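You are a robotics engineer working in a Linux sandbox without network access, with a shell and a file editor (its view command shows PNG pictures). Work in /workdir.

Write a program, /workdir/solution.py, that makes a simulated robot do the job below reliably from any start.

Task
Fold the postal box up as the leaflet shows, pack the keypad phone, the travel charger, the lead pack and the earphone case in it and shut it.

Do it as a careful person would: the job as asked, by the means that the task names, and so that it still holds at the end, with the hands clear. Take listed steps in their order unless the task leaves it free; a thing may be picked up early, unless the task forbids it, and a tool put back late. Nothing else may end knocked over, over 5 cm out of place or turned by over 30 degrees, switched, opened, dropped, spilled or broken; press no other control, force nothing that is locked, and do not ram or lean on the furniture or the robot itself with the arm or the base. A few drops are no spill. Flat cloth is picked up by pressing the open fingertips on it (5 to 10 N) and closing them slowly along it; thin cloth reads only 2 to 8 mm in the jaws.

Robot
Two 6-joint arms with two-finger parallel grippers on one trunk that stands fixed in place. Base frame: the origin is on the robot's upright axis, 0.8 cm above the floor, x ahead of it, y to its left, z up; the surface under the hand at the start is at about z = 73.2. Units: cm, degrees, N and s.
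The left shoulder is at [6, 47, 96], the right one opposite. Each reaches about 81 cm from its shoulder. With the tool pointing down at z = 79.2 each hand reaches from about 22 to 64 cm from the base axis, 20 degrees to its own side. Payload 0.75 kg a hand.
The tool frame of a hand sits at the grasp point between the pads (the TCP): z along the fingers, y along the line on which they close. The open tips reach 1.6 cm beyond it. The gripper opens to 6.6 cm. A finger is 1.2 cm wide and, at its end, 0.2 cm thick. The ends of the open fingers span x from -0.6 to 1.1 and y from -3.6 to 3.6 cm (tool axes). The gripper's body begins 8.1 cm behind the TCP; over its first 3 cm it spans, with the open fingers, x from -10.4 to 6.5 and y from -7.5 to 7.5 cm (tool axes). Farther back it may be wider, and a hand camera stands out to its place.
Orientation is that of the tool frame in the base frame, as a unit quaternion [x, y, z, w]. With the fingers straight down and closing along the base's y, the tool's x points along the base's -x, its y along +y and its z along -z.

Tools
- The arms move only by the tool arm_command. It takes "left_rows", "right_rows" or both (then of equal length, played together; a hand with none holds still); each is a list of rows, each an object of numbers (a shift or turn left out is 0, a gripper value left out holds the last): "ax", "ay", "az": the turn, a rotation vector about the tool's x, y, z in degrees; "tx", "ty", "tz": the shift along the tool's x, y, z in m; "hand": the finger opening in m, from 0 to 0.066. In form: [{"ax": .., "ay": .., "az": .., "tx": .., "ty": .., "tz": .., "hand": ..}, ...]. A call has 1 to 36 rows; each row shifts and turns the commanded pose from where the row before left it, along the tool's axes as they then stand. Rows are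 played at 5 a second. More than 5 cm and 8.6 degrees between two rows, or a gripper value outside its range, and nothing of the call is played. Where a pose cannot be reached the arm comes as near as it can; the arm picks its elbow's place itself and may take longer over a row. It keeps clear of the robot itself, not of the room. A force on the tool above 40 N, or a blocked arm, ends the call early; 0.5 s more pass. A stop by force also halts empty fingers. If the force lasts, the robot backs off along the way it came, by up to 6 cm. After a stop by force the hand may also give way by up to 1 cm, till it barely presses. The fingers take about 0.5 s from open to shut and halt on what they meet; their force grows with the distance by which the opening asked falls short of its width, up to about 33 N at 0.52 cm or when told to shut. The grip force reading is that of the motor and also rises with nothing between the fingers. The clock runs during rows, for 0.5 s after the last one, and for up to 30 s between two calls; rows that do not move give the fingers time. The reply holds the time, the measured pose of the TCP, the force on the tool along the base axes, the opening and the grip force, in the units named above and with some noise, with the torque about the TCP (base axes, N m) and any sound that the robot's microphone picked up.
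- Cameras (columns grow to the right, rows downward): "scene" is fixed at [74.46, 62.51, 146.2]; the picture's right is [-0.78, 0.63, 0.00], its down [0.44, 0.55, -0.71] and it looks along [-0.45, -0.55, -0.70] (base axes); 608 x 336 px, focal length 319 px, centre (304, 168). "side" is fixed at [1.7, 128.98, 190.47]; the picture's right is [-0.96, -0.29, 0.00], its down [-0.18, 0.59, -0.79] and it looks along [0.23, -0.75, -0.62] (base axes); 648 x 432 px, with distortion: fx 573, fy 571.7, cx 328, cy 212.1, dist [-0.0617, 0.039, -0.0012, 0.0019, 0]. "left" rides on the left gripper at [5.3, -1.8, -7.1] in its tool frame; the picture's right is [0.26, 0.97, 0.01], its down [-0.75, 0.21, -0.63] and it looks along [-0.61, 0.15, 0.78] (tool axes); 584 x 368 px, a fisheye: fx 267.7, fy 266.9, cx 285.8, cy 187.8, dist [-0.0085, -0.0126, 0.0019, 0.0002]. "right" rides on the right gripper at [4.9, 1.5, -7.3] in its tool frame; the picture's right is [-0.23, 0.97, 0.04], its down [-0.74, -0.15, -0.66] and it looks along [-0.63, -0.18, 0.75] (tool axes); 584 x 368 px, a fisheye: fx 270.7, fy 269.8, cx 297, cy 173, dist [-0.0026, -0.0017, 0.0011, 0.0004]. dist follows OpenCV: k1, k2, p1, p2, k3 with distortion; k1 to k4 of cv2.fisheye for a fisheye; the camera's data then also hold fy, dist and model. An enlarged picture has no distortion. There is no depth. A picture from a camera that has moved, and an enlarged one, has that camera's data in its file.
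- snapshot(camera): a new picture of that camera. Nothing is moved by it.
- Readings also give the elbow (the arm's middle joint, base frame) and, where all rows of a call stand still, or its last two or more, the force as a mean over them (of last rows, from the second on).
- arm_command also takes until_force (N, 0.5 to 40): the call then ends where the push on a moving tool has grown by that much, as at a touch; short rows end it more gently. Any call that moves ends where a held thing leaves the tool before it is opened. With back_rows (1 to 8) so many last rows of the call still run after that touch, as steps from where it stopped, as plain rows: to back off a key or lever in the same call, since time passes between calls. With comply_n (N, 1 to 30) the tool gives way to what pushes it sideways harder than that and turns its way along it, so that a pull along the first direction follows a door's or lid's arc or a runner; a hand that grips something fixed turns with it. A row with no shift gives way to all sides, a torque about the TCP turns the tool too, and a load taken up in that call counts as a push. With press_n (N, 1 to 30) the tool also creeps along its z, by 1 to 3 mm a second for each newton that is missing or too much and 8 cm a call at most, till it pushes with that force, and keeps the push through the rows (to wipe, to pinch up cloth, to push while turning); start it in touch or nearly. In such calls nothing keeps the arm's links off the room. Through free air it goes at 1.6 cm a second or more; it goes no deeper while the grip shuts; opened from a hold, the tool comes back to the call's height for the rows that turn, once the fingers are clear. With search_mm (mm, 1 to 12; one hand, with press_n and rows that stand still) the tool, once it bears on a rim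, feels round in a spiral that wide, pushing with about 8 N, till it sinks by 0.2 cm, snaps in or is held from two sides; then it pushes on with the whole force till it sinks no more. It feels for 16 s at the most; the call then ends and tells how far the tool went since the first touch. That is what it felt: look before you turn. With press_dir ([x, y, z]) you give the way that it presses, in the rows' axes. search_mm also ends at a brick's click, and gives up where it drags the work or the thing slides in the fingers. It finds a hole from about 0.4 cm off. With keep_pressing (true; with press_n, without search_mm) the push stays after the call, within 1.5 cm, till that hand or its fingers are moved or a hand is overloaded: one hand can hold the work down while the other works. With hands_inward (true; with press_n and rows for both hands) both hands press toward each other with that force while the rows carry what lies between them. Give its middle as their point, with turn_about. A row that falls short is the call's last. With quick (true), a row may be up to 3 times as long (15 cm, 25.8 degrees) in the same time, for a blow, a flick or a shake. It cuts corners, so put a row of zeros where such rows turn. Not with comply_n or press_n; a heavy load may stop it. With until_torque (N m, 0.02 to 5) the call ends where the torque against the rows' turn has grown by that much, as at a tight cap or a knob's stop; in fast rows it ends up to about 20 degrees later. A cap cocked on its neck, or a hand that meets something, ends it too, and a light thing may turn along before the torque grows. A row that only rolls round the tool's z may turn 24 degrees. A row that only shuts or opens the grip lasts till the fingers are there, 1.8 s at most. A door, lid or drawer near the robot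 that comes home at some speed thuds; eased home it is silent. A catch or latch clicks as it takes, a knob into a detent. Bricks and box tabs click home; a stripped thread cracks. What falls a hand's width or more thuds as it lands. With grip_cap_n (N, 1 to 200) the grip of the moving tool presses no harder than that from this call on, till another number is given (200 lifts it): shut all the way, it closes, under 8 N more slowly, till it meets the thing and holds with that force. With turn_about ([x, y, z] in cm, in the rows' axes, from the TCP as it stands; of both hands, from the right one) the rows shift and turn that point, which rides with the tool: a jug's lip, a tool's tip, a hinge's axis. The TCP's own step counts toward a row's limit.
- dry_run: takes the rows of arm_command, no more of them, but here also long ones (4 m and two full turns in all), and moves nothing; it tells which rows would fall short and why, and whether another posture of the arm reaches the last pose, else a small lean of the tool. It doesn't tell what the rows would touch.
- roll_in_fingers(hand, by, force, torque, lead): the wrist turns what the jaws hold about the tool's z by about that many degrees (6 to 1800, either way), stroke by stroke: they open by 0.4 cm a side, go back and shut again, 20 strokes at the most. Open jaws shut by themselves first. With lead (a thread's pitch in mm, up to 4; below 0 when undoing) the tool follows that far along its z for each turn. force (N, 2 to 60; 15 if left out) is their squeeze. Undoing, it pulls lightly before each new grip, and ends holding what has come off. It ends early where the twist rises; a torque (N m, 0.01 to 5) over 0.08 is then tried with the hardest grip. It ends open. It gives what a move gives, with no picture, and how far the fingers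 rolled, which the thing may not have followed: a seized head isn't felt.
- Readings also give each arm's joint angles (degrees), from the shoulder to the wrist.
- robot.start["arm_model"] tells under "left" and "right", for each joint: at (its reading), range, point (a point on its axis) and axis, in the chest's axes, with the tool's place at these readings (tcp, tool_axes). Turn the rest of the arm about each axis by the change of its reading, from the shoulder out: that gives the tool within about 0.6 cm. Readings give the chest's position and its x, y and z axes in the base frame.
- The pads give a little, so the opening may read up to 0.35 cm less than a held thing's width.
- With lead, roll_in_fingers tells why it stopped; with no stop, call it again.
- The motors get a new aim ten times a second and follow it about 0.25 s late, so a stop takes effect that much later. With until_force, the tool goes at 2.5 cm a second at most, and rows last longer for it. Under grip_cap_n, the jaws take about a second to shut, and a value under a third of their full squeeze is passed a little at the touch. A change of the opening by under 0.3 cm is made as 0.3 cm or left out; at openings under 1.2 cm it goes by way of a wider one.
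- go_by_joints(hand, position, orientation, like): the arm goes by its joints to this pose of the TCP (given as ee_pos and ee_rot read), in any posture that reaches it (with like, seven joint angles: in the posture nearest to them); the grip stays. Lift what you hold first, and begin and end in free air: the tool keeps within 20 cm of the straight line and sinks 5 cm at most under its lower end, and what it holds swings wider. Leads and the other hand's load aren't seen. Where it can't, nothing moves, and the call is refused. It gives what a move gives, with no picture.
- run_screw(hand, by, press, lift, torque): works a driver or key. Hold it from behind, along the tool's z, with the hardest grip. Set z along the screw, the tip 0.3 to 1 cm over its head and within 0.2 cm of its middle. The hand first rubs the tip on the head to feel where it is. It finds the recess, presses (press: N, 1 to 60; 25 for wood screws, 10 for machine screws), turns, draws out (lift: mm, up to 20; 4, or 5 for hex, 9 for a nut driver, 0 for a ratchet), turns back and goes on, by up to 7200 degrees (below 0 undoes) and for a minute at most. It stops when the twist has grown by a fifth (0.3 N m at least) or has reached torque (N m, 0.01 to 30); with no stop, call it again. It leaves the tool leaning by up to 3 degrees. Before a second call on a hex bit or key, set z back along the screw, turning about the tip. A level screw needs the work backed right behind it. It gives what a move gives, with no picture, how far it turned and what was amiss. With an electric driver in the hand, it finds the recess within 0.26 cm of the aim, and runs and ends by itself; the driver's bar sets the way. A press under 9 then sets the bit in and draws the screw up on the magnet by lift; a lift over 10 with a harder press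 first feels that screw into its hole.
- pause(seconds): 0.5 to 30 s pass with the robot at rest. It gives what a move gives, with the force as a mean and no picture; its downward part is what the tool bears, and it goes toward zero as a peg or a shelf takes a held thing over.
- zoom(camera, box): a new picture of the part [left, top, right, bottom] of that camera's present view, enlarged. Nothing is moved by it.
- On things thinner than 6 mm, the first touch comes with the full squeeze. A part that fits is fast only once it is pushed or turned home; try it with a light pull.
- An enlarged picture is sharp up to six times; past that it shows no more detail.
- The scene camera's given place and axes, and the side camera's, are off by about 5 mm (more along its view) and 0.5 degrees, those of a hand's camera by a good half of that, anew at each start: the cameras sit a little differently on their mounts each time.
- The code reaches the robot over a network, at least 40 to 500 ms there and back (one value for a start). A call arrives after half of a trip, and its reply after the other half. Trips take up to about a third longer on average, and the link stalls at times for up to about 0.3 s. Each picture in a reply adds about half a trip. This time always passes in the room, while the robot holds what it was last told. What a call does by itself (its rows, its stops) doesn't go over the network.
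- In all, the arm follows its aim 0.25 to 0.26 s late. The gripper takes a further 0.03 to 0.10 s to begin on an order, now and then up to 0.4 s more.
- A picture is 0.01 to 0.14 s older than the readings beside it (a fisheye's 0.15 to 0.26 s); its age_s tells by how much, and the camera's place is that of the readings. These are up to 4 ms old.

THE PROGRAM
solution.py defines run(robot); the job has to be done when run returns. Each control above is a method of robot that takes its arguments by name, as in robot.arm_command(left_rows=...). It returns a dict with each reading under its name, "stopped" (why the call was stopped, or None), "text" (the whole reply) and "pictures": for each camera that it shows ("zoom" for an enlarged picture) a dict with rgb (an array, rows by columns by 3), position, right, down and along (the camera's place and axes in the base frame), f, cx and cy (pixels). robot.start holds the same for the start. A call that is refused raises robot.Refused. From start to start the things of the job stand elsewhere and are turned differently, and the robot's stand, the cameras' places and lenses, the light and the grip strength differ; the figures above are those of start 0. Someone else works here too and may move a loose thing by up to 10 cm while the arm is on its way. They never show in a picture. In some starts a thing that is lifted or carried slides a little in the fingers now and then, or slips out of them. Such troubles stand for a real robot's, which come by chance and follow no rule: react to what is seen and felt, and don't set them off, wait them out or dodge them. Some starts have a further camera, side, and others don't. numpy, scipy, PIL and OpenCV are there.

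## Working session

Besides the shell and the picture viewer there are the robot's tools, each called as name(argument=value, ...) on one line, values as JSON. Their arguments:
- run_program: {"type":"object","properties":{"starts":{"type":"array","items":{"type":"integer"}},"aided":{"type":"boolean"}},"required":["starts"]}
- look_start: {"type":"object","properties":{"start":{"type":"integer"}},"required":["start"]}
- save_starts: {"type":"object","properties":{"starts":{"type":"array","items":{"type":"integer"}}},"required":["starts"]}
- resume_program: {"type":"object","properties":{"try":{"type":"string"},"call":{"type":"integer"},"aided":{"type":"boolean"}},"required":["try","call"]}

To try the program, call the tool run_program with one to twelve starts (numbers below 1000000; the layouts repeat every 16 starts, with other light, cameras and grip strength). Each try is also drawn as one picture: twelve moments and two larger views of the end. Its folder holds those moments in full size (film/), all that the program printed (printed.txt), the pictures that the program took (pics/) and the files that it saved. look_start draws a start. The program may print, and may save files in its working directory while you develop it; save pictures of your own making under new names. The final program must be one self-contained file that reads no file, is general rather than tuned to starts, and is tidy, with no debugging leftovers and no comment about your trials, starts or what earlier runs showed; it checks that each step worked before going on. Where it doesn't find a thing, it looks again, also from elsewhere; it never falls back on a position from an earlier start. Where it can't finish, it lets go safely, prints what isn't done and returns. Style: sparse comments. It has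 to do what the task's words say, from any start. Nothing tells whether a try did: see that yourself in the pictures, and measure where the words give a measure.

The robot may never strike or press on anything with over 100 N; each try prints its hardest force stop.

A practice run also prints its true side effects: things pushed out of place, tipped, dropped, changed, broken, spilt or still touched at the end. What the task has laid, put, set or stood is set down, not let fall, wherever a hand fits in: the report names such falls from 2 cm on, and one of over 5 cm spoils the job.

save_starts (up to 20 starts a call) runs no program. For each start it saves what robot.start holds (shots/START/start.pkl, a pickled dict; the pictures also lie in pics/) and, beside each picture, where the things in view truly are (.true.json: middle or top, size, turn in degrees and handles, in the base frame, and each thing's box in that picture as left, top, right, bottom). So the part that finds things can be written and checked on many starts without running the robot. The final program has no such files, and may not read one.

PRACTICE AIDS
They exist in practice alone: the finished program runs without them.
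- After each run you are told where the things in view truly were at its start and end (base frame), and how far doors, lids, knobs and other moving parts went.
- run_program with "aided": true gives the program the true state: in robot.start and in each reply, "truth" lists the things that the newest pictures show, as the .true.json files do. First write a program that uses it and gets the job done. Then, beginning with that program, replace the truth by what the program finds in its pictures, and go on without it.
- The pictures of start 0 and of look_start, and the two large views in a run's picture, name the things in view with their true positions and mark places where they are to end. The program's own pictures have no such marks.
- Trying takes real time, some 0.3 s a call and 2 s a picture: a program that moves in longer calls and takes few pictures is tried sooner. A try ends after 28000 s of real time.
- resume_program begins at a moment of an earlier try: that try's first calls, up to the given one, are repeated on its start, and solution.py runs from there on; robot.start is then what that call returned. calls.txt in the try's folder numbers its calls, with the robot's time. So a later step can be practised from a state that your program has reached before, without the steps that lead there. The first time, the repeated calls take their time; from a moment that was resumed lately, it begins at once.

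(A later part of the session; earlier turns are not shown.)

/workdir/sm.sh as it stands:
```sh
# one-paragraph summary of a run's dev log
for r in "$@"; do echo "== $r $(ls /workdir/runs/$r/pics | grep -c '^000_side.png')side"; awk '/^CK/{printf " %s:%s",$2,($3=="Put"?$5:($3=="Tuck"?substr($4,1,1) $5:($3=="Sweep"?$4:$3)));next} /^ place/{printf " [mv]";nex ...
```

run_program(starts=[112,114,116,118,108,110,111,107,105,109], aided=true)

```text
start 112: the program ran to its end; ended at 1700 s after 1055 calls; force stops 0; side effects: none; picture: runs/089_start112/film.png
truly, at the start (base frame, cm): postal box middle [42.2, -13.6, 73.3], turned -3.0 degrees; keypad phone middle [62.6, 30.7, 74.0], turned 178.0 degrees; postal box inside top [42.3, -13.4, 73.5], turned -3.0 degrees; travel charger middle [32.8, 31.3, 74.2], turned -72.0 degrees; lead pack middle [48.9, -38.0, 74.2], turned -176.0 degrees; earphone case middle [39.4, -38.6, 74.2], turned 81.0 degrees; postal box front wall middle [41.6, -24.7, 73.3], turned to -0.0 degrees (shut 90.0, open 0.0); postal box wall top middle [41.5, -27.5, 73.3], turned to -0.0 degrees (shut 90.0, open 0.0); postal box left front ear middle [28.0, -24.1, 73.3], turned to -0.0 degrees (shut 90.0, open 0.0); postal box inner wall middle [41.3, -30.2, 73.3], turned to -0.0 degrees (shut 90.0, open 0.0); postal box left side middle [28.6, -12.8, 73.3], turned to 0.0 degrees (shut 90.0, open 0.0); postal box left lid wing middle [30.9, 9.1, 73.3], turned to 0.0 degrees (shut 90.0, open 0.0); postal box lid middle [43.5, 8.1, 73.3], turned to 0.0 degrees (shut 90.0, open 0.0); postal box left back ear middle [29.3, -1.8, 73.3], turned to 0.0 degrees (shut 90.0, open 0.0); postal box right front ear middle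 [55.2, -25.6, 73.3], turned to -0.0 degrees (shut 90.0, open 0.0); postal box back wall middle [42.9, -2.5, 73.3], turned to -0.0 degrees (shut 90.0, open 0.0)
truly, at the end (base frame, cm): postal box middle [40.6, 4.3, 73.3], turned 3.0 degrees; keypad phone middle [36.5, 8.6, 74.3], turned -87.0 degrees; postal box inside top [40.6, 4.4, 73.5], turned 3.0 degrees; travel charger middle [45.6, 1.4, 74.5], turned 93.0 degrees; lead pack middle [36.0, 0.9, 74.5], turned 93.0 degrees; postal box left back ear middle [31.7, 12.1, 75.8], turned to 89.4 degrees (shut 90.0, open 0.0); postal box back wall middle [40.1, 13.0, 75.8], turned to 87.4 degrees (shut 90.0, open 0.0); postal box right back ear middle [48.5, 13.0, 75.8], turned to 89.4 degrees (shut 90.0, open 0.0); postal box lid middle [40.5, 5.0, 78.2], turned to 92.7 degrees (shut 90.0, open 0.0); postal box left front ear middle [32.8, -4.5, 75.8], turned to 89.6 degrees (shut 90.0, open 0.0); postal box wall top middle [41.0, -4.1, 78.3], turned to 77.5 degrees (shut 90.0, open 0.0); postal box left lid wing middle [30.0, 4.1, 76.3], turned to 94.2 degrees (shut 90.0, open 0.0); postal box left side middle [29.4, 3.7, 75.8], turned to 89.4 degrees (shut 90.0, open 0.0); postal box front wall middle [41.1, -4.4, 75.8], turned to 89.6 degrees (shut 90.0, open 0.0); postal box inner wall middle [41.0, -3.7, 76.0], turned to 101.5 degrees (shut 90.0, open 0.0); postal box lid flap middle [41.0, -3.3, 76.2], turned to 87.0 degrees (shut 90.0, open 0.0)
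truly, parts that move: postal box front wall turns from 90 (shut) to 0 (open) degrees: -0 at the start, -0 to 90.9 on the way, 89.6 at the end; postal box wall top turns from 90 (shut) to 0 (open) degrees: -0 at the start, -1.4 to 97.2 on the way, 77.5 at the end; postal box left front ear turns from 90 (shut) to 0 (open) degrees: -0 at the start, -77.9 to 172 on the way, 89.6 at the end; postal box inner wall turns from 90 (shut) to 0 (open) degrees: -0 at the start, -1 to 119.3 on the way, 101.5 at the end; postal box left side turns from 90 (shut) to 0 (open) degrees: 0 at the start, 0 to 160.8 on the way, 89.4 at the end; postal box left lid wing turns from 90 (shut) to 0 (open) degrees: 0 at the start, 0 to 170.9 on the way, 94.2 at the end; postal box lid turns from 90 (shut) to 0 (open) degrees: 0 at the start, -0.4 to 92.7 on the way, 92.7 at the end; postal box left back ear turns from 90 (shut) to 0 (open) degrees: 0 at the start, -77.8 to 170.4 on the way, 89.4 at the end

start 114: the program ran to its end; ended at 1740 s after 1003 calls; force stops 1, the hardest at 42 N; side effects: post box back is still touched; post box flap is still touched; picture: runs/089_start114/film.png
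truly, at the start (base frame, cm): postal box middle [38.7, -1.3, 74.0], turned 140.0 degrees; keypad phone middle [38.5, 40.2, 74.7], turned -29.0 degrees; postal box inside top [38.6, -1.5, 74.1], turned 140.0 degrees; travel charger middle [25.7, 26.3, 74.9], turned -51.0 degrees; lead pack middle [52.4, -27.7, 74.8], turned -64.0 degrees; earphone case middle [60.1, -41.7, 74.9], turned 87.0 degrees; postal box back wall middle [31.5, -9.8, 74.0], turned to -0.0 degrees (shut 90.0, open 0.0); postal box lid middle [24.7, -18.0, 74.0], turned to -0.0 degrees (shut 90.0, open 0.0); postal box left back ear middle [42.0, -18.6, 74.0], turned to 0.0 degrees (shut 90.0, open 0.0); postal box left lid wing middle [34.1, -26.3, 74.0], turned to 0.0 degrees (shut 90.0, open 0.0); postal box right front ear middle [35.5, 16.0, 74.0], turned to -0.0 degrees (shut 90.0, open 0.0); postal box right side middle [28.3, 7.4, 74.0], turned to 0.0 degrees (shut 90.0, open 0.0); postal box left side middle [49.1, -10.1, 74.0], turned to 0.0 degrees (shut 90.0, open 0.0); postal box right back ear middle [21.2, -1.1, 74.0], turned to 0.0 degrees (shut 90.0, open 0.0); postal box lid flap middle [18.2, -25.7, 74.0], turned to 0.0 degrees (shut 90.0, open 0.0); postal box right lid wing middle [14.9, -10.1, 74.0], turned to 0.0 degrees (shut 90.0, open 0.0)
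truly, at the end (base frame, cm): postal box middle [32.7, 34.2, 74.0], turned 155.0 degrees; keypad phone middle [36.1, 31.4, 75.0], turned 67.0 degrees; postal box inside top [32.6, 34.1, 74.1], turned 155.0 degrees; travel charger middle [30.2, 39.8, 75.2], turned 65.0 degrees; lead pack middle [39.2, 36.5, 75.1], turned -116.0 degrees; earphone case middle [26.7, 36.3, 75.2], turned -27.0 degrees; postal box lid flap middle [31.8, 32.3, 92.5], turned to 11.2 degrees (shut 90.0, open 0.0); postal box lid middle [29.3, 27.1, 84.2], turned to 80.6 degrees (shut 90.0, open 0.0); postal box right lid wing middle [20.8, 33.1, 83.4], turned to 102.2 degrees (shut 90.0, open 0.0); postal box wall top middle [36.3, 41.8, 79.0], turned to 80.7 degrees (shut 90.0, open 0.0); postal box left lid wing middle [39.4, 24.2, 83.4], turned to 102.2 degrees (shut 90.0, open 0.0); postal box inner wall middle [36.1, 41.4, 76.6], turned to 98.4 degrees (shut 90.0, open 0.0); postal box front wall middle [36.4, 42.1, 76.5], turned to 89.5 degrees (shut 90.0, open 0.0); postal box right front ear middle [28.9, 45.3, 76.4], turned to 89.6 degrees (shut 90.0, open 0.0); postal box right side middle [22.6, 39.0, 76.5], turned to 89.9 degrees (shut 90.0, open 0.0); postal box right back ear middle [21.6, 32.6, 76.4], turned to 137.7 degrees (shut 90.0, open 0.0)
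truly, parts that move: postal box back wall turns from 90 (shut) to 0 (open) degrees: -0 at the start, -0.5 to 90.7 on the way, 41.9 at the end; postal box lid turns from 90 (shut) to 0 (open) degrees: -0 at the start, -0.3 to 95 on the way, 80.6 at the end; postal box left back ear turns from 90 (shut) to 0 (open) degrees: 0 at the start, -78.9 to 170.9 on the way, 89.5 at the end; postal box left lid wing turns from 90 (shut) to 0 (open) degrees: 0 at the start, 0 to 167.1 on the way, 102.2 at the end; postal box right front ear turns from 90 (shut) to 0 (open) degrees: -0 at the start, -78.9 to 166.4 on the way, 89.6 at the end; postal box right side turns from 90 (shut) to 0 (open) degrees: 0 at the start, 0 to 161.3 on the way, 89.9 at the end; postal box left side turns from 90 (shut) to 0 (open) degrees: 0 at the start, 0 to 161.3 on the way, 91.3 at the end; postal box right back ear turns from 90 (shut) to 0 (open) degrees: 0 at the start, -78.9 to 172 on the way, 137.7 at the end

start 116: the program ran to its end; ended at 2211 s after 1169 calls; force stops 17, the hardest at 40 N; side effects: none; picture: runs/089_start116/film.png
truly, at the start (base frame, cm): postal box middle [31.4, -5.3, 74.6], turned 155.0 degrees; keypad phone middle [34.4, 35.5, 75.2], turned 55.0 degrees; postal box inside top [31.3, -5.4, 74.7], turned 155.0 degrees; travel charger middle [45.7, -45.8, 75.5], turned 134.0 degrees; lead pack middle [48.8, -36.0, 75.5], turned 154.0 degrees; earphone case middle [48.8, 23.0, 75.5], turned -8.0 degrees; postal box front wall middle [36.1, 4.8, 74.6], turned to -0.0 degrees (shut 90.0, open 0.0); postal box wall top middle [37.2, 7.4, 74.6], turned to -0.0 degrees (shut 90.0, open 0.0); postal box left back ear middle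 [39.0, -21.0, 74.6], turned to 0.0 degrees (shut 90.0, open 0.0); postal box inner wall middle [38.4, 9.8, 74.6], turned to -0.0 degrees (shut 90.0, open 0.0); postal box left lid wing middle [33.5, -30.6, 74.6], turned to 0.0 degrees (shut 90.0, open 0.0); postal box right front ear middle [23.8, 10.7, 74.6], turned to -0.0 degrees (shut 90.0, open 0.0); postal box left side middle [43.7, -11.0, 74.6], turned to 0.0 degrees (shut 90.0, open 0.0); postal box back wall middle [26.7, -15.3, 74.6], turned to -0.0 degrees (shut 90.0, open 0.0); postal box left front ear middle [48.5, -0.8, 74.6], turned to -0.0 degrees (shut 90.0, open 0.0); postal box right side middle [19.0, 0.5, 74.6], turned to 0.0 degrees (shut 90.0, open 0.0)
truly, at the end (base frame, cm): postal box middle [34.0, 10.4, 74.6], turned -130.0 degrees; keypad phone middle [23.2, 39.5, 75.2], turned 84.0 degrees; postal box inside top [34.1, 10.3, 74.7], turned -130.0 degrees; travel charger middle [43.9, -53.7, 75.5], turned 133.0 degrees; lead pack middle [55.6, -49.9, 75.5], turned 155.0 degrees; earphone case middle [50.1, 41.5, 75.5], turned -8.0 degrees; postal box left front ear middle [33.8, 27.1, 77.0], turned to -33.0 degrees (shut 90.0, open 0.0); postal box left side middle [41.1, 19.0, 77.0], turned to 90.5 degrees (shut 90.0, open 0.0); postal box inner wall middle [21.1, 21.0, 74.6], turned to -0.0 degrees (shut 90.0, open 0.0); postal box wall top middle [23.2, 19.2, 74.6], turned to -0.0 degrees (shut 90.0, open 0.0); postal box front wall middle [25.4, 17.5, 74.6], turned to 0.1 degrees (shut 90.0, open 0.0); postal box right lid wing middle [42.9, -13.4, 74.6], turned to 0.1 degrees (shut 90.0, open 0.0); postal box left back ear middle [50.2, 13.7, 77.0], turned to -41.0 degrees (shut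 90.0, open 0.0); postal box right back ear middle [33.9, -7.0, 75.4], turned to 0.1 degrees (shut 90.0, open 0.0); postal box right front ear middle [16.7, 7.1, 75.3], turned to -1.3 degrees (shut 90.0, open 0.0); label carton middle [66.5, 41.8, 76.6], turned -129.0 degrees
truly, parts that move: postal box front wall turns from 90 (shut) to 0 (open) degrees: -0 at the start, -0 to 0.6 on the way, 0.1 at the end; postal box wall top turns from 90 (shut) to 0 (open) degrees: -0 at the start, -0 to -0 on the way, -0 at the end; postal box left back ear turns from 90 (shut) to 0 (open) degrees: 0 at the start, -78.9 to 0 on the way, -41 at the end; postal box inner wall turns from 90 (shut) to 0 (open) degrees: -0 at the start, -0 to -0 on the way, -0 at the end; postal box left lid wing turns from 90 (shut) to 0 (open) degrees: 0 at the start, -0.1 to 1 on the way, 0.8 at the end; postal box right front ear turns from 90 (shut) to 0 (open) degrees: -0 at the start, -4.2 to 1.1 on the way, -1.3 at the end; postal box left side turns from 90 (shut) to 0 (open) degrees: 0 at the start, 0 to 161.7 on the way, 90.5 at the end; postal box back wall turns from 90 (shut) to 0 (open) degrees: -0 at the start, -0.9 to 0.4 on the way, -0 at the end

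start 118: the program ran to its end; ended at 1843 s after 1152 calls; force stops 1, the hardest at 40 N; side effects: none; picture: runs/089_start118/film.png
truly, at the start (base frame, cm): postal box middle [42.6, 4.8, 75.0], turned -170.0 degrees; keypad phone middle [28.9, 32.0, 75.7], turned 128.0 degrees; postal box inside top [42.6, 4.6, 75.1], turned -170.0 degrees; travel charger middle [50.0, 32.9, 75.8], turned 174.0 degrees; lead pack middle [46.4, -41.3, 75.8], turned -123.0 degrees; earphone case middle [38.7, -36.0, 75.8], turned -59.0 degrees; postal box right lid wing middle [33.9, -19.1, 75.0], turned to 0.0 degrees (shut 90.0, open 0.0); postal box lid middle [46.2, -16.6, 75.0], turned to 0.0 degrees (shut 90.0, open 0.0); postal box right back ear middle [31.0, -8.4, 75.0], turned to 0.0 degrees (shut 90.0, open 0.0); postal box lid flap middle [48.0, -26.6, 75.0], turned to 0.0 degrees (shut 90.0, open 0.0); postal box back wall middle [44.4, -6.2, 75.0], turned to -0.0 degrees (shut 90.0, open 0.0); postal box right front ear middle [27.2, 13.6, 75.0], turned to -0.0 degrees (shut 90.0, open 0.0); postal box right side middle [29.1, 2.5, 75.0], turned to 0.0 degrees (shut 90.0, open 0.0); postal box left lid wing middle [58.7, -14.8, 75.0], turned to 0.0 degrees (shut 90.0, open 0.0); postal box front wall middle [40.7, 15.7, 75.0], turned to -0.0 degrees (shut 90.0, open 0.0); postal box wall top middle [40.2, 18.5, 75.0], turned to -0.0 degrees (shut 90.0, open 0.0)
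truly, at the end (base frame, cm): postal box middle [42.5, 6.7, 75.0], turned -168.0 degrees; keypad phone middle [46.1, 3.4, 76.0], turned -73.0 degrees; postal box inside top [42.5, 6.5, 75.1], turned -168.0 degrees; travel charger middle [37.2, 8.2, 76.1], turned -78.0 degrees; lead pack middle [46.6, 10.0, 76.1], turned -79.0 degrees; earphone case middle [37.3, 1.4, 76.1], turned 12.0 degrees; postal box wall top middle [40.8, 14.9, 79.9], turned to 79.4 degrees (shut 90.0, open 0.0); postal box front wall middle [40.7, 15.2, 77.4], turned to 89.5 degrees (shut 90.0, open 0.0); postal box right front ear middle [32.7, 13.2, 77.5], turned to 89.6 degrees (shut 90.0, open 0.0); postal box lid flap middle [40.9, 14.1, 78.3], turned to 88.3 degrees (shut 90.0, open 0.0); postal box inner wall middle [40.8, 14.5, 77.6], turned to 99.6 degrees (shut 90.0, open 0.0); postal box left front ear middle [48.8, 16.6, 77.5], turned to 89.6 degrees (shut 90.0, open 0.0); postal box lid middle [42.6, 6.0, 80.1], turned to 91.1 degrees (shut 90.0, open 0.0); postal box right lid wing middle [32.0, 4.2, 78.2], turned to 87.8 degrees (shut 90.0, open 0.0); postal box right side middle [31.5, 4.4, 77.4], turned to 89.4 degrees (shut 90.0, open 0.0); postal box right back ear middle [35.9, -3.2, 77.5], turned to 89.4 degrees (shut 90.0, open 0.0)
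truly, parts that move: postal box right lid wing turns from 90 (shut) to 0 (open) degrees: 0 at the start, 0 to 167.7 on the way, 87.8 at the end; postal box lid turns from 90 (shut) to 0 (open) degrees: 0 at the start, -0.3 to 92.2 on the way, 91.1 at the end; postal box right back ear turns from 90 (shut) to 0 (open) degrees: 0 at the start, -78.1 to 169.8 on the way, 89.4 at the end; postal box lid flap turns from 90 (shut) to 0 (open) degrees: 0 at the start, 0 to 154.3 on the way, 88.3 at the end; postal box back wall turns from 90 (shut) to 0 (open) degrees: -0 at the start, -0.8 to 90.6 on the way, 87.3 at the end; postal box right front ear turns from 90 (shut) to 0 (open) degrees: -0 at the start, -78.1 to 170.7 on the way, 89.6 at the end; postal box right side turns from 90 (shut) to 0 (open) degrees: 0 at the start, 0 to 160.9 on the way, 89.4 at the end; postal box left lid wing turns from 90 (shut) to 0 (open) degrees: 0 at the start, 0 to 170.1 on the way, 87.9 at the end

start 108: the program ran to its end; ended at 1671 s after 995 calls; force stops 1, the hardest at 40 N; side effects: none; picture: runs/089_start108/film.png
truly, at the start (base frame, cm): postal box middle [42.2, -2.1, 73.6], turned -176.0 degrees; keypad phone middle [43.6, 25.2, 74.2], turned 86.0 degrees; postal box inside top [42.2, -2.2, 73.7], turned -176.0 degrees; travel charger middle [47.7, -45.6, 74.5], turned 55.0 degrees; lead pack middle [63.3, 21.8, 74.5], turned -115.0 degrees; earphone case middle [59.1, -34.2, 74.4], turned -70.0 degrees; postal box right front ear middle [27.9, 8.3, 73.6], turned to -0.0 degrees (shut 90.0, open 0.0); postal box wall top middle [41.3, 11.8, 73.6], turned to -0.0 degrees (shut 90.0, open 0.0); postal box inner wall middle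 [41.2, 14.6, 73.6], turned to -0.0 degrees (shut 90.0, open 0.0); postal box front wall middle [41.5, 9.1, 73.6], turned to -0.0 degrees (shut 90.0, open 0.0); postal box right side middle [28.6, -2.9, 73.6], turned to 0.0 degrees (shut 90.0, open 0.0); postal box right lid wing middle [31.0, -24.8, 73.6], turned to 0.0 degrees (shut 90.0, open 0.0); postal box lid middle [43.5, -23.7, 73.6], turned to 0.0 degrees (shut 90.0, open 0.0); postal box right back ear middle [29.3, -13.9, 73.6], turned to 0.0 degrees (shut 90.0, open 0.0); postal box back wall middle [42.9, -13.2, 73.6], turned to -0.0 degrees (shut 90.0, open 0.0); postal box lid flap middle [44.2, -33.9, 73.6], turned to 0.0 degrees (shut 90.0, open 0.0)
truly, at the end (base frame, cm): postal box middle [45.4, -1.5, 73.6], turned -178.0 degrees; keypad phone middle [48.3, -5.5, 74.5], turned -87.0 degrees; postal box inside top [45.4, -1.7, 73.7], turned -178.0 degrees; travel charger middle [40.0, 1.8, 74.8], turned -87.0 degrees; lead pack middle [49.8, 1.8, 74.8], turned -87.0 degrees; earphone case middle [39.5, -5.5, 74.7], turned 1.0 degrees; postal box right back ear middle [37.2, -10.1, 76.0], turned to 89.4 degrees (shut 90.0, open 0.0); postal box back wall middle [45.7, -10.3, 76.0], turned to 87.5 degrees (shut 90.0, open 0.0); postal box wall top middle [45.2, 6.8, 78.5], turned to 80.2 degrees (shut 90.0, open 0.0); postal box front wall middle [45.2, 7.2, 76.0], turned to 89.5 degrees (shut 90.0, open 0.0); postal box inner wall middle [45.2, 6.5, 76.2], turned to 98.9 degrees (shut 90.0, open 0.0); postal box lid flap middle [45.2, 6.0, 76.2], turned to 86.3 degrees (shut 90.0, open 0.0); postal box right lid wing middle [34.7, -2.2, 76.4], turned to 90.2 degrees (shut 90.0, open 0.0); postal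 box right side middle [34.2, -1.8, 76.0], turned to 89.5 degrees (shut 90.0, open 0.0); postal box left back ear middle [54.0, -9.6, 76.0], turned to 89.5 degrees (shut 90.0, open 0.0); postal box lid middle [45.4, -2.2, 78.3], turned to 93.4 degrees (shut 90.0, open 0.0)
truly, parts that move: postal box right front ear turns from 90 (shut) to 0 (open) degrees: -0 at the start, -78.9 to 172 on the way, 89.6 at the end; postal box wall top turns from 90 (shut) to 0 (open) degrees: -0 at the start, -0.7 to 98.8 on the way, 80.2 at the end; postal box inner wall turns from 90 (shut) to 0 (open) degrees: -0 at the start, -0.5 to 111.2 on the way, 98.9 at the end; postal box front wall turns from 90 (shut) to 0 (open) degrees: -0 at the start, -0 to 91.1 on the way, 89.5 at the end; postal box right side turns from 90 (shut) to 0 (open) degrees: 0 at the start, 0 to 161.2 on the way, 89.5 at the end; postal box right lid wing turns from 90 (shut) to 0 (open) degrees: 0 at the start, 0 to 169.7 on the way, 90.2 at the end; postal box lid turns from 90 (shut) to 0 (open) degrees: 0 at the start, -0.4 to 93.4 on the way, 93.4 at the end; postal box right back ear turns from 90 (shut) to 0 (open) degrees: 0 at the start, -78.9 to 170.6 on the way, 89.4 at the end

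start 110: the program ran to its end; ended at 1694 s after 1012 calls; force stops 2, the hardest at 40 N; side effects: none; picture: runs/089_start110/film.png
truly, at the start (base frame, cm): postal box middle [47.6, 4.5, 73.5], turned 165.0 degrees; keypad phone middle [43.6, 33.7, 74.2], turned 157.0 degrees; postal box inside top [47.6, 4.3, 73.6], turned 165.0 degrees; travel charger middle [32.0, -36.0, 74.5], turned -7.0 degrees; lead pack middle [55.1, 33.1, 74.3], turned 44.0 degrees; earphone case middle [56.2, -37.5, 74.5], turned 32.0 degrees; postal box right front ear middle [37.5, 18.9, 73.5], turned to -0.0 degrees (shut 90.0, open 0.0); postal box right lid wing middle [29.7, -13.5, 73.5], turned to 0.0 degrees (shut 90.0, open 0.0); postal box wall top middle [51.3, 17.9, 73.5], turned to -0.0 degrees (shut 90.0, open 0.0); postal box front wall middle [50.6, 15.2, 73.5], turned to -0.0 degrees (shut 90.0, open 0.0); postal box inner wall middle [52.0, 20.5, 73.5], turned to -0.0 degrees (shut 90.0, open 0.0); postal box lid middle [41.9, -16.5, 73.5], turned to 0.0 degrees (shut 90.0, open 0.0); postal box right side middle [34.5, 8.1, 73.5], turned to 0.0 degrees (shut 90.0, open 0.0); postal box right back ear middle [31.6, -2.6, 73.5], turned to 0.0 degrees (shut 90.0, open 0.0); postal box back wall middle [44.7, -6.3, 73.5], turned to -0.0 degrees (shut 90.0, open 0.0); postal box lid flap middle [39.2, -26.3, 73.5], turned to 0.0 degrees (shut 90.0, open 0.0)
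truly, at the end (base frame, cm): postal box middle [43.7, -2.7, 73.5], turned 164.0 degrees; keypad phone middle [46.4, -7.9, 74.5], turned -106.0 degrees; postal box inside top [43.7, -2.9, 73.6], turned 164.0 degrees; lead pack middle [48.9, -1.1, 74.6], turned 75.0 degrees; earphone case middle [37.1, -4.9, 74.8], turned -15.0 degrees; postal box back wall middle [41.4, -11.1, 76.0], turned to 87.5 degrees (shut 90.0, open 0.0); postal box right back ear middle [33.4, -8.5, 76.0], turned to 89.4 degrees (shut 90.0, open 0.0); postal box right front ear middle [38.0, 7.6, 76.0], turned to 89.6 degrees (shut 90.0, open 0.0); postal box left back ear middle [49.5, -13.0, 75.9], turned to 89.5 degrees (shut 90.0, open 0.0); postal box wall top middle [46.0, 5.3, 78.5], turned to 81.2 degrees (shut 90.0, open 0.0); postal box front wall middle [46.1, 5.7, 76.0], turned to 89.5 degrees (shut 90.0, open 0.0); postal box lid middle [43.5, -3.4, 78.2], turned to 93.9 degrees (shut 90.0, open 0.0); postal box inner wall middle [45.9, 5.0, 76.1], turned to 97.9 degrees (shut 90.0, open 0.0); postal box lid flap middle [45.8, 4.5, 76.0], turned to 85.8 degrees (shut 90.0, open 0.0); postal box right side middle [33.0, 0.3, 76.0], turned to 89.6 degrees (shut 90.0, open 0.0); postal box right lid wing middle [33.3, -0.2, 76.3], turned to 89.0 degrees (shut 90.0, open 0.0)
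truly, parts that move: postal box right front ear turns from 90 (shut) to 0 (open) degrees: -0 at the start, -78.9 to 172 on the way, 89.6 at the end; postal box right lid wing turns from 90 (shut) to 0 (open) degrees: 0 at the start, 0 to 165.7 on the way, 89 at the end; postal box wall top turns from 90 (shut) to 0 (open) degrees: -0 at the start, -1.6 to 98 on the way, 81.2 at the end; postal box front wall turns from 90 (shut) to 0 (open) degrees: -0 at the start, -0 to 90.8 on the way, 89.5 at the end; postal box inner wall turns from 90 (shut) to 0 (open) degrees: -0 at the start, -1.1 to 111.3 on the way, 97.9 at the end; postal box lid turns from 90 (shut) to 0 (open) degrees: 0 at the start, -0.4 to 93.9 on the way, 93.9 at the end; postal box right side turns from 90 (shut) to 0 (open) degrees: 0 at the start, 0 to 161.4 on the way, 89.6 at the end; postal box right back ear turns from 90 (shut) to 0 (open) degrees: 0 at the start, -78.9 to 168.1 on the way, 89.4 at the end

start 111: the program ran to its end; ended at 2385 s after 1489 calls; force stops 1, the hardest at 41 N; side effects: none; picture: runs/089_start111/film.png
truly, at the start (base frame, cm): postal box middle [41.8, 1.7, 73.6], turned -175.0 degrees; keypad phone middle [50.8, -39.0, 74.3], turned 10.0 degrees; postal box inside top [41.8, 1.6, 73.8], turned -175.0 degrees; travel charger middle [63.0, -38.6, 74.5], turned -13.0 degrees; lead pack middle [32.0, 31.6, 74.4], turned 36.0 degrees; earphone case middle [43.0, 35.3, 74.5], turned 10.0 degrees; postal box right lid wing middle [31.1, -21.3, 73.6], turned to 0.0 degrees (shut 90.0, open 0.0); postal box lid middle [43.7, -19.9, 73.6], turned to 0.0 degrees (shut 90.0, open 0.0); postal box back wall middle [42.7, -9.3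, 73.6], turned to -0.0 degrees (shut 90.0, open 0.0); postal box right back ear middle [29.2, -10.5, 73.6], turned to 0.0 degrees (shut 90.0, open 0.0); postal box lid flap middle [44.6, -30.0, 73.6], turned to 0.0 degrees (shut 90.0, open 0.0); postal box right front ear middle [27.2, 11.8, 73.6], turned to -0.0 degrees (shut 90.0, open 0.0); postal box front wall middle [40.8, 12.8, 73.6], turned to -0.0 degrees (shut 90.0, open 0.0); postal box wall top middle [40.6, 15.6, 73.6], turned to -0.0 degrees (shut 90.0, open 0.0); postal box inner wall middle [40.3, 18.3, 73.6], turned to -0.0 degrees (shut 90.0, open 0.0); postal box right side middle [28.2, 0.6, 73.6], turned to 0.0 degrees (shut 90.0, open 0.0)
truly, at the end (base frame, cm): postal box middle [43.1, 21.0, 73.6], turned 170.0 degrees; keypad phone middle [47.1, 16.9, 74.6], turned -77.0 degrees; postal box inside top [43.0, 20.8, 73.8], turned 170.0 degrees; travel charger middle [39.1, 24.6, 74.8], turned -104.0 degrees; lead pack middle [48.5, 22.8, 74.7], turned 87.0 degrees; earphone case middle [36.9, 20.1, 74.8], turned -99.0 degrees; postal box right front ear middle [36.4, 30.7, 76.1], turned to 89.6 degrees (shut 90.0, open 0.0); postal box wall top middle [44.5, 29.2, 78.5], turned to 90.9 degrees (shut 90.0, open 0.0); postal box right side middle [32.1, 23.0, 76.1], turned to 90.1 degrees (shut 90.0, open 0.0); postal box right lid wing middle [32.5, 22.5, 76.4], turned to 90.3 degrees (shut 90.0, open 0.0); postal box front wall middle [44.6, 29.6, 76.1], turned to 89.4 degrees (shut 90.0, open 0.0); postal box inner wall middle [44.5, 28.9, 76.1], turned to 88.3 degrees (shut 90.0, open 0.0); postal box lid flap middle [44.4, 28.4, 76.1], turned to 85.9 degrees (shut 90.0, open 0.0); postal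 box lid middle [42.9, 20.3, 78.3], turned to 93.8 degrees (shut 90.0, open 0.0); postal box right back ear middle [33.3, 14.3, 76.1], turned to 89.4 degrees (shut 90.0, open 0.0); postal box left front ear middle [52.6, 27.8, 76.0], turned to 89.6 degrees (shut 90.0, open 0.0)
truly, parts that move: postal box right lid wing turns from 90 (shut) to 0 (open) degrees: 0 at the start, 0 to 171.6 on the way, 90.3 at the end; postal box lid turns from 90 (shut) to 0 (open) degrees: 0 at the start, -0.4 to 100.8 on the way, 93.8 at the end; postal box back wall turns from 90 (shut) to 0 (open) degrees: -0 at the start, -0.2 to 90.6 on the way, 87.5 at the end; postal box right back ear turns from 90 (shut) to 0 (open) degrees: 0 at the start, -77.4 to 171.2 on the way, 89.4 at the end; postal box lid flap turns from 90 (shut) to 0 (open) degrees: 0 at the start, 0 to 153.2 on the way, 85.9 at the end; postal box right front ear turns from 90 (shut) to 0 (open) degrees: -0 at the start, -77.4 to 168.5 on the way, 89.6 at the end; postal box front wall turns from 90 (shut) to 0 (open) degrees: -0 at the start, -0 to 91 on the way, 89.4 at the end; postal box wall top turns from 90 (shut) to 0 (open) degrees: -0 at the start, -0 to 98.7 on the way, 90.9 at the end

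start 107: the program ran to its end; ended at 1545 s after 985 calls; force stops 4, the hardest at 47 N; side effects: none; picture: runs/089_start107/film.png
truly, at the start (base frame, cm): postal box middle [37.9, -7.6, 74.4], turned 158.0 degrees; keypad phone middle [38.1, 38.3, 75.1], turned 170.0 degrees; postal box inside top [37.8, -7.7, 74.6], turned 158.0 degrees; travel charger middle [52.7, -32.0, 75.4], turned -142.0 degrees; lead pack middle [38.7, -49.0, 75.2], turned -4.0 degrees; earphone case middle [62.9, 24.4, 75.4], turned -156.0 degrees; postal box inner wall middle [44.2, 7.8, 74.4], turned to -0.0 degrees (shut 90.0, open 0.0); postal box wall top middle [43.2, 5.3, 74.4], turned to -0.0 degrees (shut 90.0, open 0.0); postal box right front ear middle [29.6, 8.0, 74.4], turned to -0.0 degrees (shut 90.0, open 0.0); postal box front wall middle [42.1, 2.7, 74.4], turned to -0.0 degrees (shut 90.0, open 0.0); postal box back wall middle [33.6, -17.9, 74.4], turned to -0.0 degrees (shut 90.0, open 0.0); postal box left back ear middle [46.2, -23.0, 74.4], turned to 0.0 degrees (shut 90.0, open 0.0); postal box lid middle [29.6, -27.7, 74.4], turned to 0.0 degrees (shut 90.0, open 0.0); postal box right side middle [25.3, -2.4, 74.4], turned to 0.0 degrees (shut 90.0, open 0.0); postal box left lid wing middle [41.2, -32.8, 74.4], turned to 0.0 degrees (shut 90.0, open 0.0); postal box left side middle [50.5, -12.7, 74.4], turned to 0.0 degrees (shut 90.0, open 0.0)
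truly, at the end (base frame, cm): postal box middle [36.7, -1.2, 74.4], turned -178.0 degrees; keypad phone middle [40.8, -5.6, 75.4], turned -88.0 degrees; postal box inside top [36.7, -1.4, 74.6], turned -178.0 degrees; travel charger middle [31.4, 1.9, 75.7], turned 92.0 degrees; lead pack middle [40.5, 1.3, 75.5], turned -88.0 degrees; earphone case middle [31.0, -5.1, 75.7], turned -177.0 degrees; postal box right back ear middle [28.5, -9.8, 76.9], turned to 89.5 degrees (shut 90.0, open 0.0); postal box back wall middle [36.9, -9.9, 76.9], turned to 88.3 degrees (shut 90.0, open 0.0); postal box wall top middle [36.4, 7.2, 79.4], turned to 80.6 degrees (shut 90.0, open 0.0); postal box front wall middle [36.4, 7.5, 76.9], turned to 89.5 degrees (shut 90.0, open 0.0); postal box right front ear middle [28.2, 6.9, 76.9], turned to 89.6 degrees (shut 90.0, open 0.0); postal box left back ear middle [45.3, -9.3, 76.9], turned to 89.5 degrees (shut 90.0, open 0.0); postal box inner wall middle [36.5, 6.8, 77.1], turned to 98.5 degrees (shut 90.0, open 0.0); postal box lid flap middle [36.5, 6.3, 76.7], turned to 85.9 degrees (shut 90.0, open 0.0); postal box left front ear middle [44.7, 7.4, 76.9], turned to 89.6 degrees (shut 90.0, open 0.0); postal box lid middle [36.7, -1.8, 79.0], turned to 94.0 degrees (shut 90.0, open 0.0)
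truly, parts that move: postal box inner wall turns from 90 (shut) to 0 (open) degrees: -0 at the start, -0.2 to 111 on the way, 98.5 at the end; postal box wall top turns from 90 (shut) to 0 (open) degrees: -0 at the start, -0 to 98.3 on the way, 80.6 at the end; postal box right front ear turns from 90 (shut) to 0 (open) degrees: -0 at the start, -67.1 to 166.5 on the way, 89.6 at the end; postal box front wall turns from 90 (shut) to 0 (open) degrees: -0 at the start, -0 to 90.6 on the way, 89.5 at the end; postal box back wall turns from 90 (shut) to 0 (open) degrees: -0 at the start, -0.3 to 90.6 on the way, 88.3 at the end; postal box left back ear turns from 90 (shut) to 0 (open) degrees: 0 at the start, -78.9 to 167.5 on the way, 89.5 at the end; postal box lid turns from 90 (shut) to 0 (open) degrees: 0 at the start, -0.4 to 94 on the way, 94 at the end; postal box right side turns from 90 (shut) to 0 (open) degrees: 0 at the start, 0 to 160.3 on the way, 89.5 at the end

start 105: the program ran to its end; ended at 3322 s after 1545 calls; force stops 1, the hardest at 40 N; side effects: none; picture: runs/089_start105/film.png
truly, at the start (base frame, cm): postal box middle [32.4, 2.6, 74.9], turned -164.0 degrees; keypad phone middle [37.2, -42.5, 75.6], turned -108.0 degrees; postal box inside top [32.5, 2.4, 75.1], turned -164.0 degrees; travel charger middle [55.5, -36.1, 75.8], turned 128.0 degrees; lead pack middle [26.9, 40.3, 75.9], turned -109.0 degrees; earphone case middle [42.4, 24.5, 75.8], turned 56.0 degrees; postal box left front ear middle [42.4, 17.1, 74.9], turned to -0.0 degrees (shut 90.0, open 0.0); postal box back wall middle [35.5, -8.1, 74.9], turned to -0.0 degrees (shut 90.0, open 0.0); postal box wall top middle [28.6,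 15.9, 74.9], turned to -0.0 degrees (shut 90.0, open 0.0); postal box inner wall middle [27.8, 18.6, 74.9], turned to -0.0 degrees (shut 90.0, open 0.0); postal box front wall middle [29.3, 13.2, 74.9], turned to -0.0 degrees (shut 90.0, open 0.0); postal box lid middle [38.5, -18.3, 74.9], turned to 0.0 degrees (shut 90.0, open 0.0); postal box right back ear middle [22.4, -11.9, 74.9], turned to 0.0 degrees (shut 90.0, open 0.0); postal box right lid wing middle [26.5, -22.1, 74.9], turned to 0.0 degrees (shut 90.0, open 0.0); postal box left side middle [45.5, 6.3, 74.9], turned to 0.0 degrees (shut 90.0, open 0.0); postal box right side middle [19.4, -1.2, 74.9], turned to 0.0 degrees (shut 90.0, open 0.0)
truly, at the end (base frame, cm): postal box middle [41.1, 2.1, 74.9], turned 178.0 degrees; keypad phone middle [44.6, -2.3, 75.9], turned -92.0 degrees; postal box inside top [41.1, 1.9, 75.1], turned 178.0 degrees; lead pack middle [45.7, 4.8, 76.2], turned -92.0 degrees; earphone case middle [35.0, -1.6, 76.1], turned 178.0 degrees; postal box wall top middle [41.5, 10.4, 79.9], turned to 80.3 degrees (shut 90.0, open 0.0); postal box front wall middle [41.5, 10.8, 77.4], turned to 89.5 degrees (shut 90.0, open 0.0); postal box inner wall middle [41.5, 10.1, 77.6], turned to 98.7 degrees (shut 90.0, open 0.0); postal box lid flap middle [41.4, 9.6, 77.2], turned to 85.6 degrees (shut 90.0, open 0.0); postal box right back ear middle [32.4, -5.9, 77.4], turned to 89.5 degrees (shut 90.0, open 0.0); postal box back wall middle [40.8, -6.6, 77.4], turned to 88.1 degrees (shut 90.0, open 0.0); postal box left front ear middle [49.6, 10.1, 77.3], turned to 89.6 degrees (shut 90.0, open 0.0); postal box right side middle [30.0, 2.5, 77.4], turned to 89.6 degrees (shut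 90.0, open 0.0); postal box right lid wing middle [30.6, 2.1, 77.6], turned to 94.5 degrees (shut 90.0, open 0.0); postal box left back ear middle [49.2, -6.6, 77.3], turned to 89.5 degrees (shut 90.0, open 0.0); postal box lid middle [41.1, 1.4, 79.5], turned to 94.2 degrees (shut 90.0, open 0.0)
truly, parts that move: postal box left front ear turns from 90 (shut) to 0 (open) degrees: -0 at the start, -78.9 to 169.6 on the way, 89.6 at the end; postal box back wall turns from 90 (shut) to 0 (open) degrees: -0 at the start, -0.6 to 91.5 on the way, 88.1 at the end; postal box wall top turns from 90 (shut) to 0 (open) degrees: -0 at the start, -1.2 to 98.2 on the way, 80.3 at the end; postal box inner wall turns from 90 (shut) to 0 (open) degrees: -0 at the start, -1.4 to 110.8 on the way, 98.7 at the end; postal box front wall turns from 90 (shut) to 0 (open) degrees: -0 at the start, -0 to 91 on the way, 89.5 at the end; postal box lid turns from 90 (shut) to 0 (open) degrees: 0 at the start, -0.4 to 94.2 on the way, 94.2 at the end; postal box right back ear turns from 90 (shut) to 0 (open) degrees: 0 at the start, -78.9 to 171.2 on the way, 89.5 at the end; postal box right lid wing turns from 90 (shut) to 0 (open) degrees: 0 at the start, 0 to 166.9 on the way, 94.5 at the end

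start 109: the program ran to its end; ended at 1862 s after 1003 calls; force stops 0; side effects: none; picture: runs/089_start109/film.png
truly, at the start (base frame, cm): postal box middle [38.6, -0.5, 73.7], turned 170.0 degrees; keypad phone middle [32.9, 32.8, 74.4], turned -156.0 degrees; postal box inside top [38.6, -0.7, 73.9], turned 170.0 degrees; travel charger middle [53.8, -32.4, 74.6], turned -40.0 degrees; lead pack middle [43.9, 28.9, 74.5], turned -20.0 degrees; earphone case middle [35.8, -41.4, 74.7], turned 174.0 degrees; postal box inner wall middle [41.4, 15.9, 73.7], turned to -0.0 degrees (shut 90.0, open 0.0); postal box wall top middle [41.0, 13.2, 73.7], turned to -0.0 degrees (shut 90.0, open 0.0); postal box front wall middle [40.5, 10.5, 73.7], turned to -0.0 degrees (shut 90.0, open 0.0); postal box right front ear middle [27.1, 12.9, 73.7], turned to -0.0 degrees (shut 90.0, open 0.0); postal box back wall middle [36.8, -11.5, 73.7], turned to -0.0 degrees (shut 90.0, open 0.0); postal box lid middle [35.0, -21.9, 73.7], turned to 0.0 degrees (shut 90.0, open 0.0); postal box right back ear middle [23.4, -9.1, 73.7], turned to 0.0 degrees (shut 90.0, open 0.0); postal box left front ear middle [53.9, 8.3, 73.7], turned to -0.0 degrees (shut 90.0, open 0.0); postal box right lid wing middle [22.5, -20.1, 73.7], turned to 0.0 degrees (shut 90.0, open 0.0); postal box right side middle [25.2, 1.8, 73.7], turned to 0.0 degrees (shut 90.0, open 0.0)
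truly, at the end (base frame, cm): postal box middle [42.2, 0.7, 73.7], turned -175.0 degrees; keypad phone middle [46.5, -3.1, 74.7], turned -84.0 degrees; postal box inside top [42.2, 0.6, 73.9], turned -175.0 degrees; travel charger middle [36.7, 3.5, 74.9], turned -85.0 degrees; lead pack middle [46.5, 4.0, 74.8], turned 96.0 degrees; earphone case middle [36.5, -3.4, 75.0], turned 5.0 degrees; postal box wall top middle [41.4, 9.1, 78.7], turned to 79.9 degrees (shut 90.0, open 0.0); postal box right back ear middle [34.6, -8.3, 76.2], turned to 89.6 degrees (shut 90.0, open 0.0); postal box right front ear middle [33.2, 8.3, 76.2], turned to 89.6 degrees (shut 90.0, open 0.0); postal box front wall middle [41.4, 9.4, 76.2], turned to 89.5 degrees (shut 90.0, open 0.0); postal box inner wall middle [41.4, 8.7, 76.4], turned to 99.2 degrees (shut 90.0, open 0.0); postal box lid flap middle [41.5, 8.2, 76.1], turned to 86.1 degrees (shut 90.0, open 0.0); postal box back wall middle [43.0, -8.0, 76.2], turned to 87.9 degrees (shut 90.0, open 0.0); postal box left front ear middle [49.5, 9.8, 76.1], turned to 89.6 degrees (shut 90.0, open 0.0); postal box right lid wing middle [31.6, -0.7, 76.5], turned to 90.8 degrees (shut 90.0, open 0.0); postal box left back ear middle [51.3, -6.8, 76.1], turned to 89.5 degrees (shut 90.0, open 0.0)
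truly, parts that move: postal box inner wall turns from 90 (shut) to 0 (open) degrees: -0 at the start, -0.2 to 111.3 on the way, 99.2 at the end; postal box wall top turns from 90 (shut) to 0 (open) degrees: -0 at the start, -0 to 98.4 on the way, 79.9 at the end; postal box front wall turns from 90 (shut) to 0 (open) degrees: -0 at the start, -0 to 90.8 on the way, 89.5 at the end; postal box right front ear turns from 90 (shut) to 0 (open) degrees: -0 at the start, -78.9 to 165.9 on the way, 89.6 at the end; postal box back wall turns from 90 (shut) to 0 (open) degrees: -0 at the start, -0.3 to 90.6 on the way, 87.9 at the end; postal box lid turns from 90 (shut) to 0 (open) degrees: 0 at the start, -0.3 to 93.8 on the way, 93.8 at the end; postal box right back ear turns from 90 (shut) to 0 (open) degrees: 0 at the start, -78.9 to 165.9 on the way, 89.6 at the end; postal box left front ear turns from 90 (shut) to 0 (open) degrees: -0 at the start, -78.9 to 166.4 on the way, 89.6 at the end
```

```bash
cd /workdir; sed -i 's/sub(\/ \\(the readings.\*\/,"",s);/sub(\/ \\(the readings.*\/,"",s);sub(\/ hand.: the force.*\/,"",s);sub(\/stopped in row \/,"F",s);/' sm.sh; bash sm.sh $(cd runs; ls -d 089*)
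```

```text
== 089_start105 1side
 <<the blank is not to be found>> <<the blank is not to be found>> 553:side-.... 607:side+ [mv].. [mv]... 672:fear- [mv].. 700:bear+ [mv].. [mv].. [mv].... 809:fear+ [mv].... 857:bear- [mv].. [mv].... 935:side-.. 965:side+.. 993:Roll.... 1059:wing- [mv].... 1112:wing+ [mv]..... 1196:flap.. ?. 1238:Lid [mv]... ? ?.. 1305:Lid. {F2 (right}. 1334:case.. 1365:phone [mv].... 1416:pack.. 1448:charger.. ?. 1496:Shut..
== 089_start107 1side
 61:side-... 106:side+. {F7 (left}. 130:side+.. ?.. 186:fear+.. 213:bear-.. 242:bear+ [mv].... 289:fear-.. 318:side+.. 347:side-.. 376:Roll... 434:wing- [mv]..... 497:wing-.. 526:wing+.... 579:flap. {F9 (right}. 603:flap... 643:Lid. {F7 (right}. 666:Lid. {F6 (right}. 687:Lid [mv]..... 752:case.. 785:phone [mv].... 839:pack [mv].... 894:charger... 936:Shut..
== 089_start108 1side
 61:side+ [mv]... ? ? ?. 162:side+.. 197:side- [mv]... 242:bear+.. 270:fear-.. 299:fear+.. 326:bear- [mv].... 377:side+.. 406:side-.. 435:Roll.... {F6 (left}. 497:Roll.. 537:wing+ [mv]..... 600:wing-... 641:flap.... 689:Lid. ?. ?. 737:case [mv].... 797:phone.. 828:pack [mv].... 881:charger [mv].... ?. 946:Shut..
== 089_start109 1side
 78:side- [mv]..... 170:side+ [mv]....... 273:bear- [mv].... 321:bear-.. 348:bear+.. 376:fear+.. 404:fear- [mv].... 453:side+.. 482:side-.. 511:Roll.... 579:wing+ [mv]..... 642:wing-... 684:flap.... 732:Lid [mv]..... 796:case.. 828:phone.. 860:pack.. 891:charger [mv]..... 954:Shut..
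== 089_start110 1side
 61:side+.... 115:side- [mv]..... 224:bear-.. 252:bear-.. 280:fear+ [mv].... 328:bear+.. 355:fear- [mv]. {F5 (right}. 376:fear- {F3 (right}. 382:fear-.. 413:side+.. 441:side-.. 469:Roll.... 539:wing+ [mv]..... 601:wing- [mv]..... 662:flap.... 712:Lid... 760:case [mv].... 815:phone [mv].... 869:pack.. 899:charger [mv]..... 962:Shut..
== 089_start111 1side
 62:side+ [mv]...... 144:side- [mv]..... 209:bear+.. 236:bear+.. 263:fear-.. 291:fear+ [mv].... 339:fear+.. 366:bear- [mv].... 414:bear-.. 441:side+. ?. 471:side-.. 501:Roll... 561:wing- [mv]...... 636:wing-.. 665:wing+... 707:wing+.. 736:flap... 774:Lid. ? ? ?. 829:case {the earphone case has moved}. 851:case {the earphone case has moved}. 859:case.. 890:phone [mv].... 943:pack [mv].... 997:charger [mv].... ?. 1064:Shut.. 1110:Shut.. 1157:Shut ? ? ? {the box does not look as it should} ? ? ? <<the lid does not stay shut>>. 1186:Shut.. 1231:Shut ? ? ? {the box does not look as it should} ?. 1251:Shut [mv]. {F12 (left} ? ? ? <<the box does not look as it should>>. 1281:Shut [mv]... {the wings do not go in} ? ? ? <<the box does not look as it should>> ?. 1344:Shut [mv]... {the wings do not go in}. 1393:Shut [mv]... {the wings do not go in}. 1442:Shut..
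== 089_start112 1side
 60:side- [mv]...... 164:side+ [mv]..... 228:bear-.. 256:fear+.. 283:fear- [mv].... 373:bear+.. 401:bear+.. 428:side-.. 457:side+.. 485:Roll... 556:Roll [mv].... 628:wing-.... 682:wing+ [mv]..... 744:flap... 782:Lid... 824:case.. 857:phone [mv].... 911:pack.. 942:charger [mv]..... 1005:Shut..
== 089_start114 1side
 62:side+... 107:side- [mv]... 152:fear+.. 181:bear-.. 210:bear-.. 238:bear+ [mv].... 284:fear- [mv].... 363:fear-.. 390:side+.. 419:side-.. 448:Roll... 506:wing- [mv]...... 578:wing+ [mv]...... 650:flap... 690:Lid... 733:case [mv].... 788:phone.. 820:pack [mv].... 874:charger... 919:Shut. ?. 971:Shut {F15 (left} ? ? ? <<the box does not look as it should>> ? ? ? <<the box does not look as it should>>.
== 089_start116 1side
 61:side-... 105:side+ [mv].. [mv].. [mv].. {the hands find no room}. 232:side+ [mv].. [mv].. [mv].... {F4 (right}. 339:side+ [mv].. [mv]. {F3 (right}. 385:side+ [mv].. [mv]. {F3 (right}. 432:side+ [mv]. {F5 (right}. <<the side+ does not stay folded>> 461:side+ [mv].. [mv].. 510:side+ [mv].. [mv].. [mv]. {F3 (right}. 576:side+ [mv].. [mv].. [mv]. {F5 (right}. 641:side+ [mv]. {F4 (right}. 666:side+ [mv].. [mv]. {F4 (right}. <<the side+ does not stay folded>> 714:side+ [mv].. [mv]. {F4 (right}. 757:side+ [mv]. {F4 (right}. 782:side+ [mv].. [mv]. {F4 (right}. 826:side+ [mv].. [mv]. {F4 (right}. 872:side+ [mv] T T.. [mv].. [mv].. {the hands find no room}. <<the side+ does not stay folded>> 982:side+ [mv].. [mv]. {F4 (right}. 1026:side+ [mv]. {F4 (right}. 1051:side+ [mv].. [mv]. {F4 (right}. 1096:side+ [mv]. {F4 (right}. 1121:side+ [mv].. [mv]. {F4 (right}. <<the side+ does not stay folded>> <<not done: raise sides, turn in ears, roll front wall, fold lid edges, raise back wall, pac>>
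== 089_start118 1side
 61:side+.... 113:side- [mv]...... 187:bear+.. 216:fear-.. 244:fear+ [mv].... 290:bear- [mv].... 360:bear-.. 387:side+.. 416:side-.. 445:Roll.... 516:wing- [mv]..... 578:wing+... 620:flap. ?... 671:Lid [mv]..... 734:case.. 766:phone [mv].... 820:pack [mv].... 873:charger... 914:Shut.. 961:Shut.. 1007:Shut ? ? ? {F4 (right}. <<the lid does not stay shut>>. 1044:Shut.. 1087:Shut ? ? ? {the box does not look as it should}. 1106:Shut..
```

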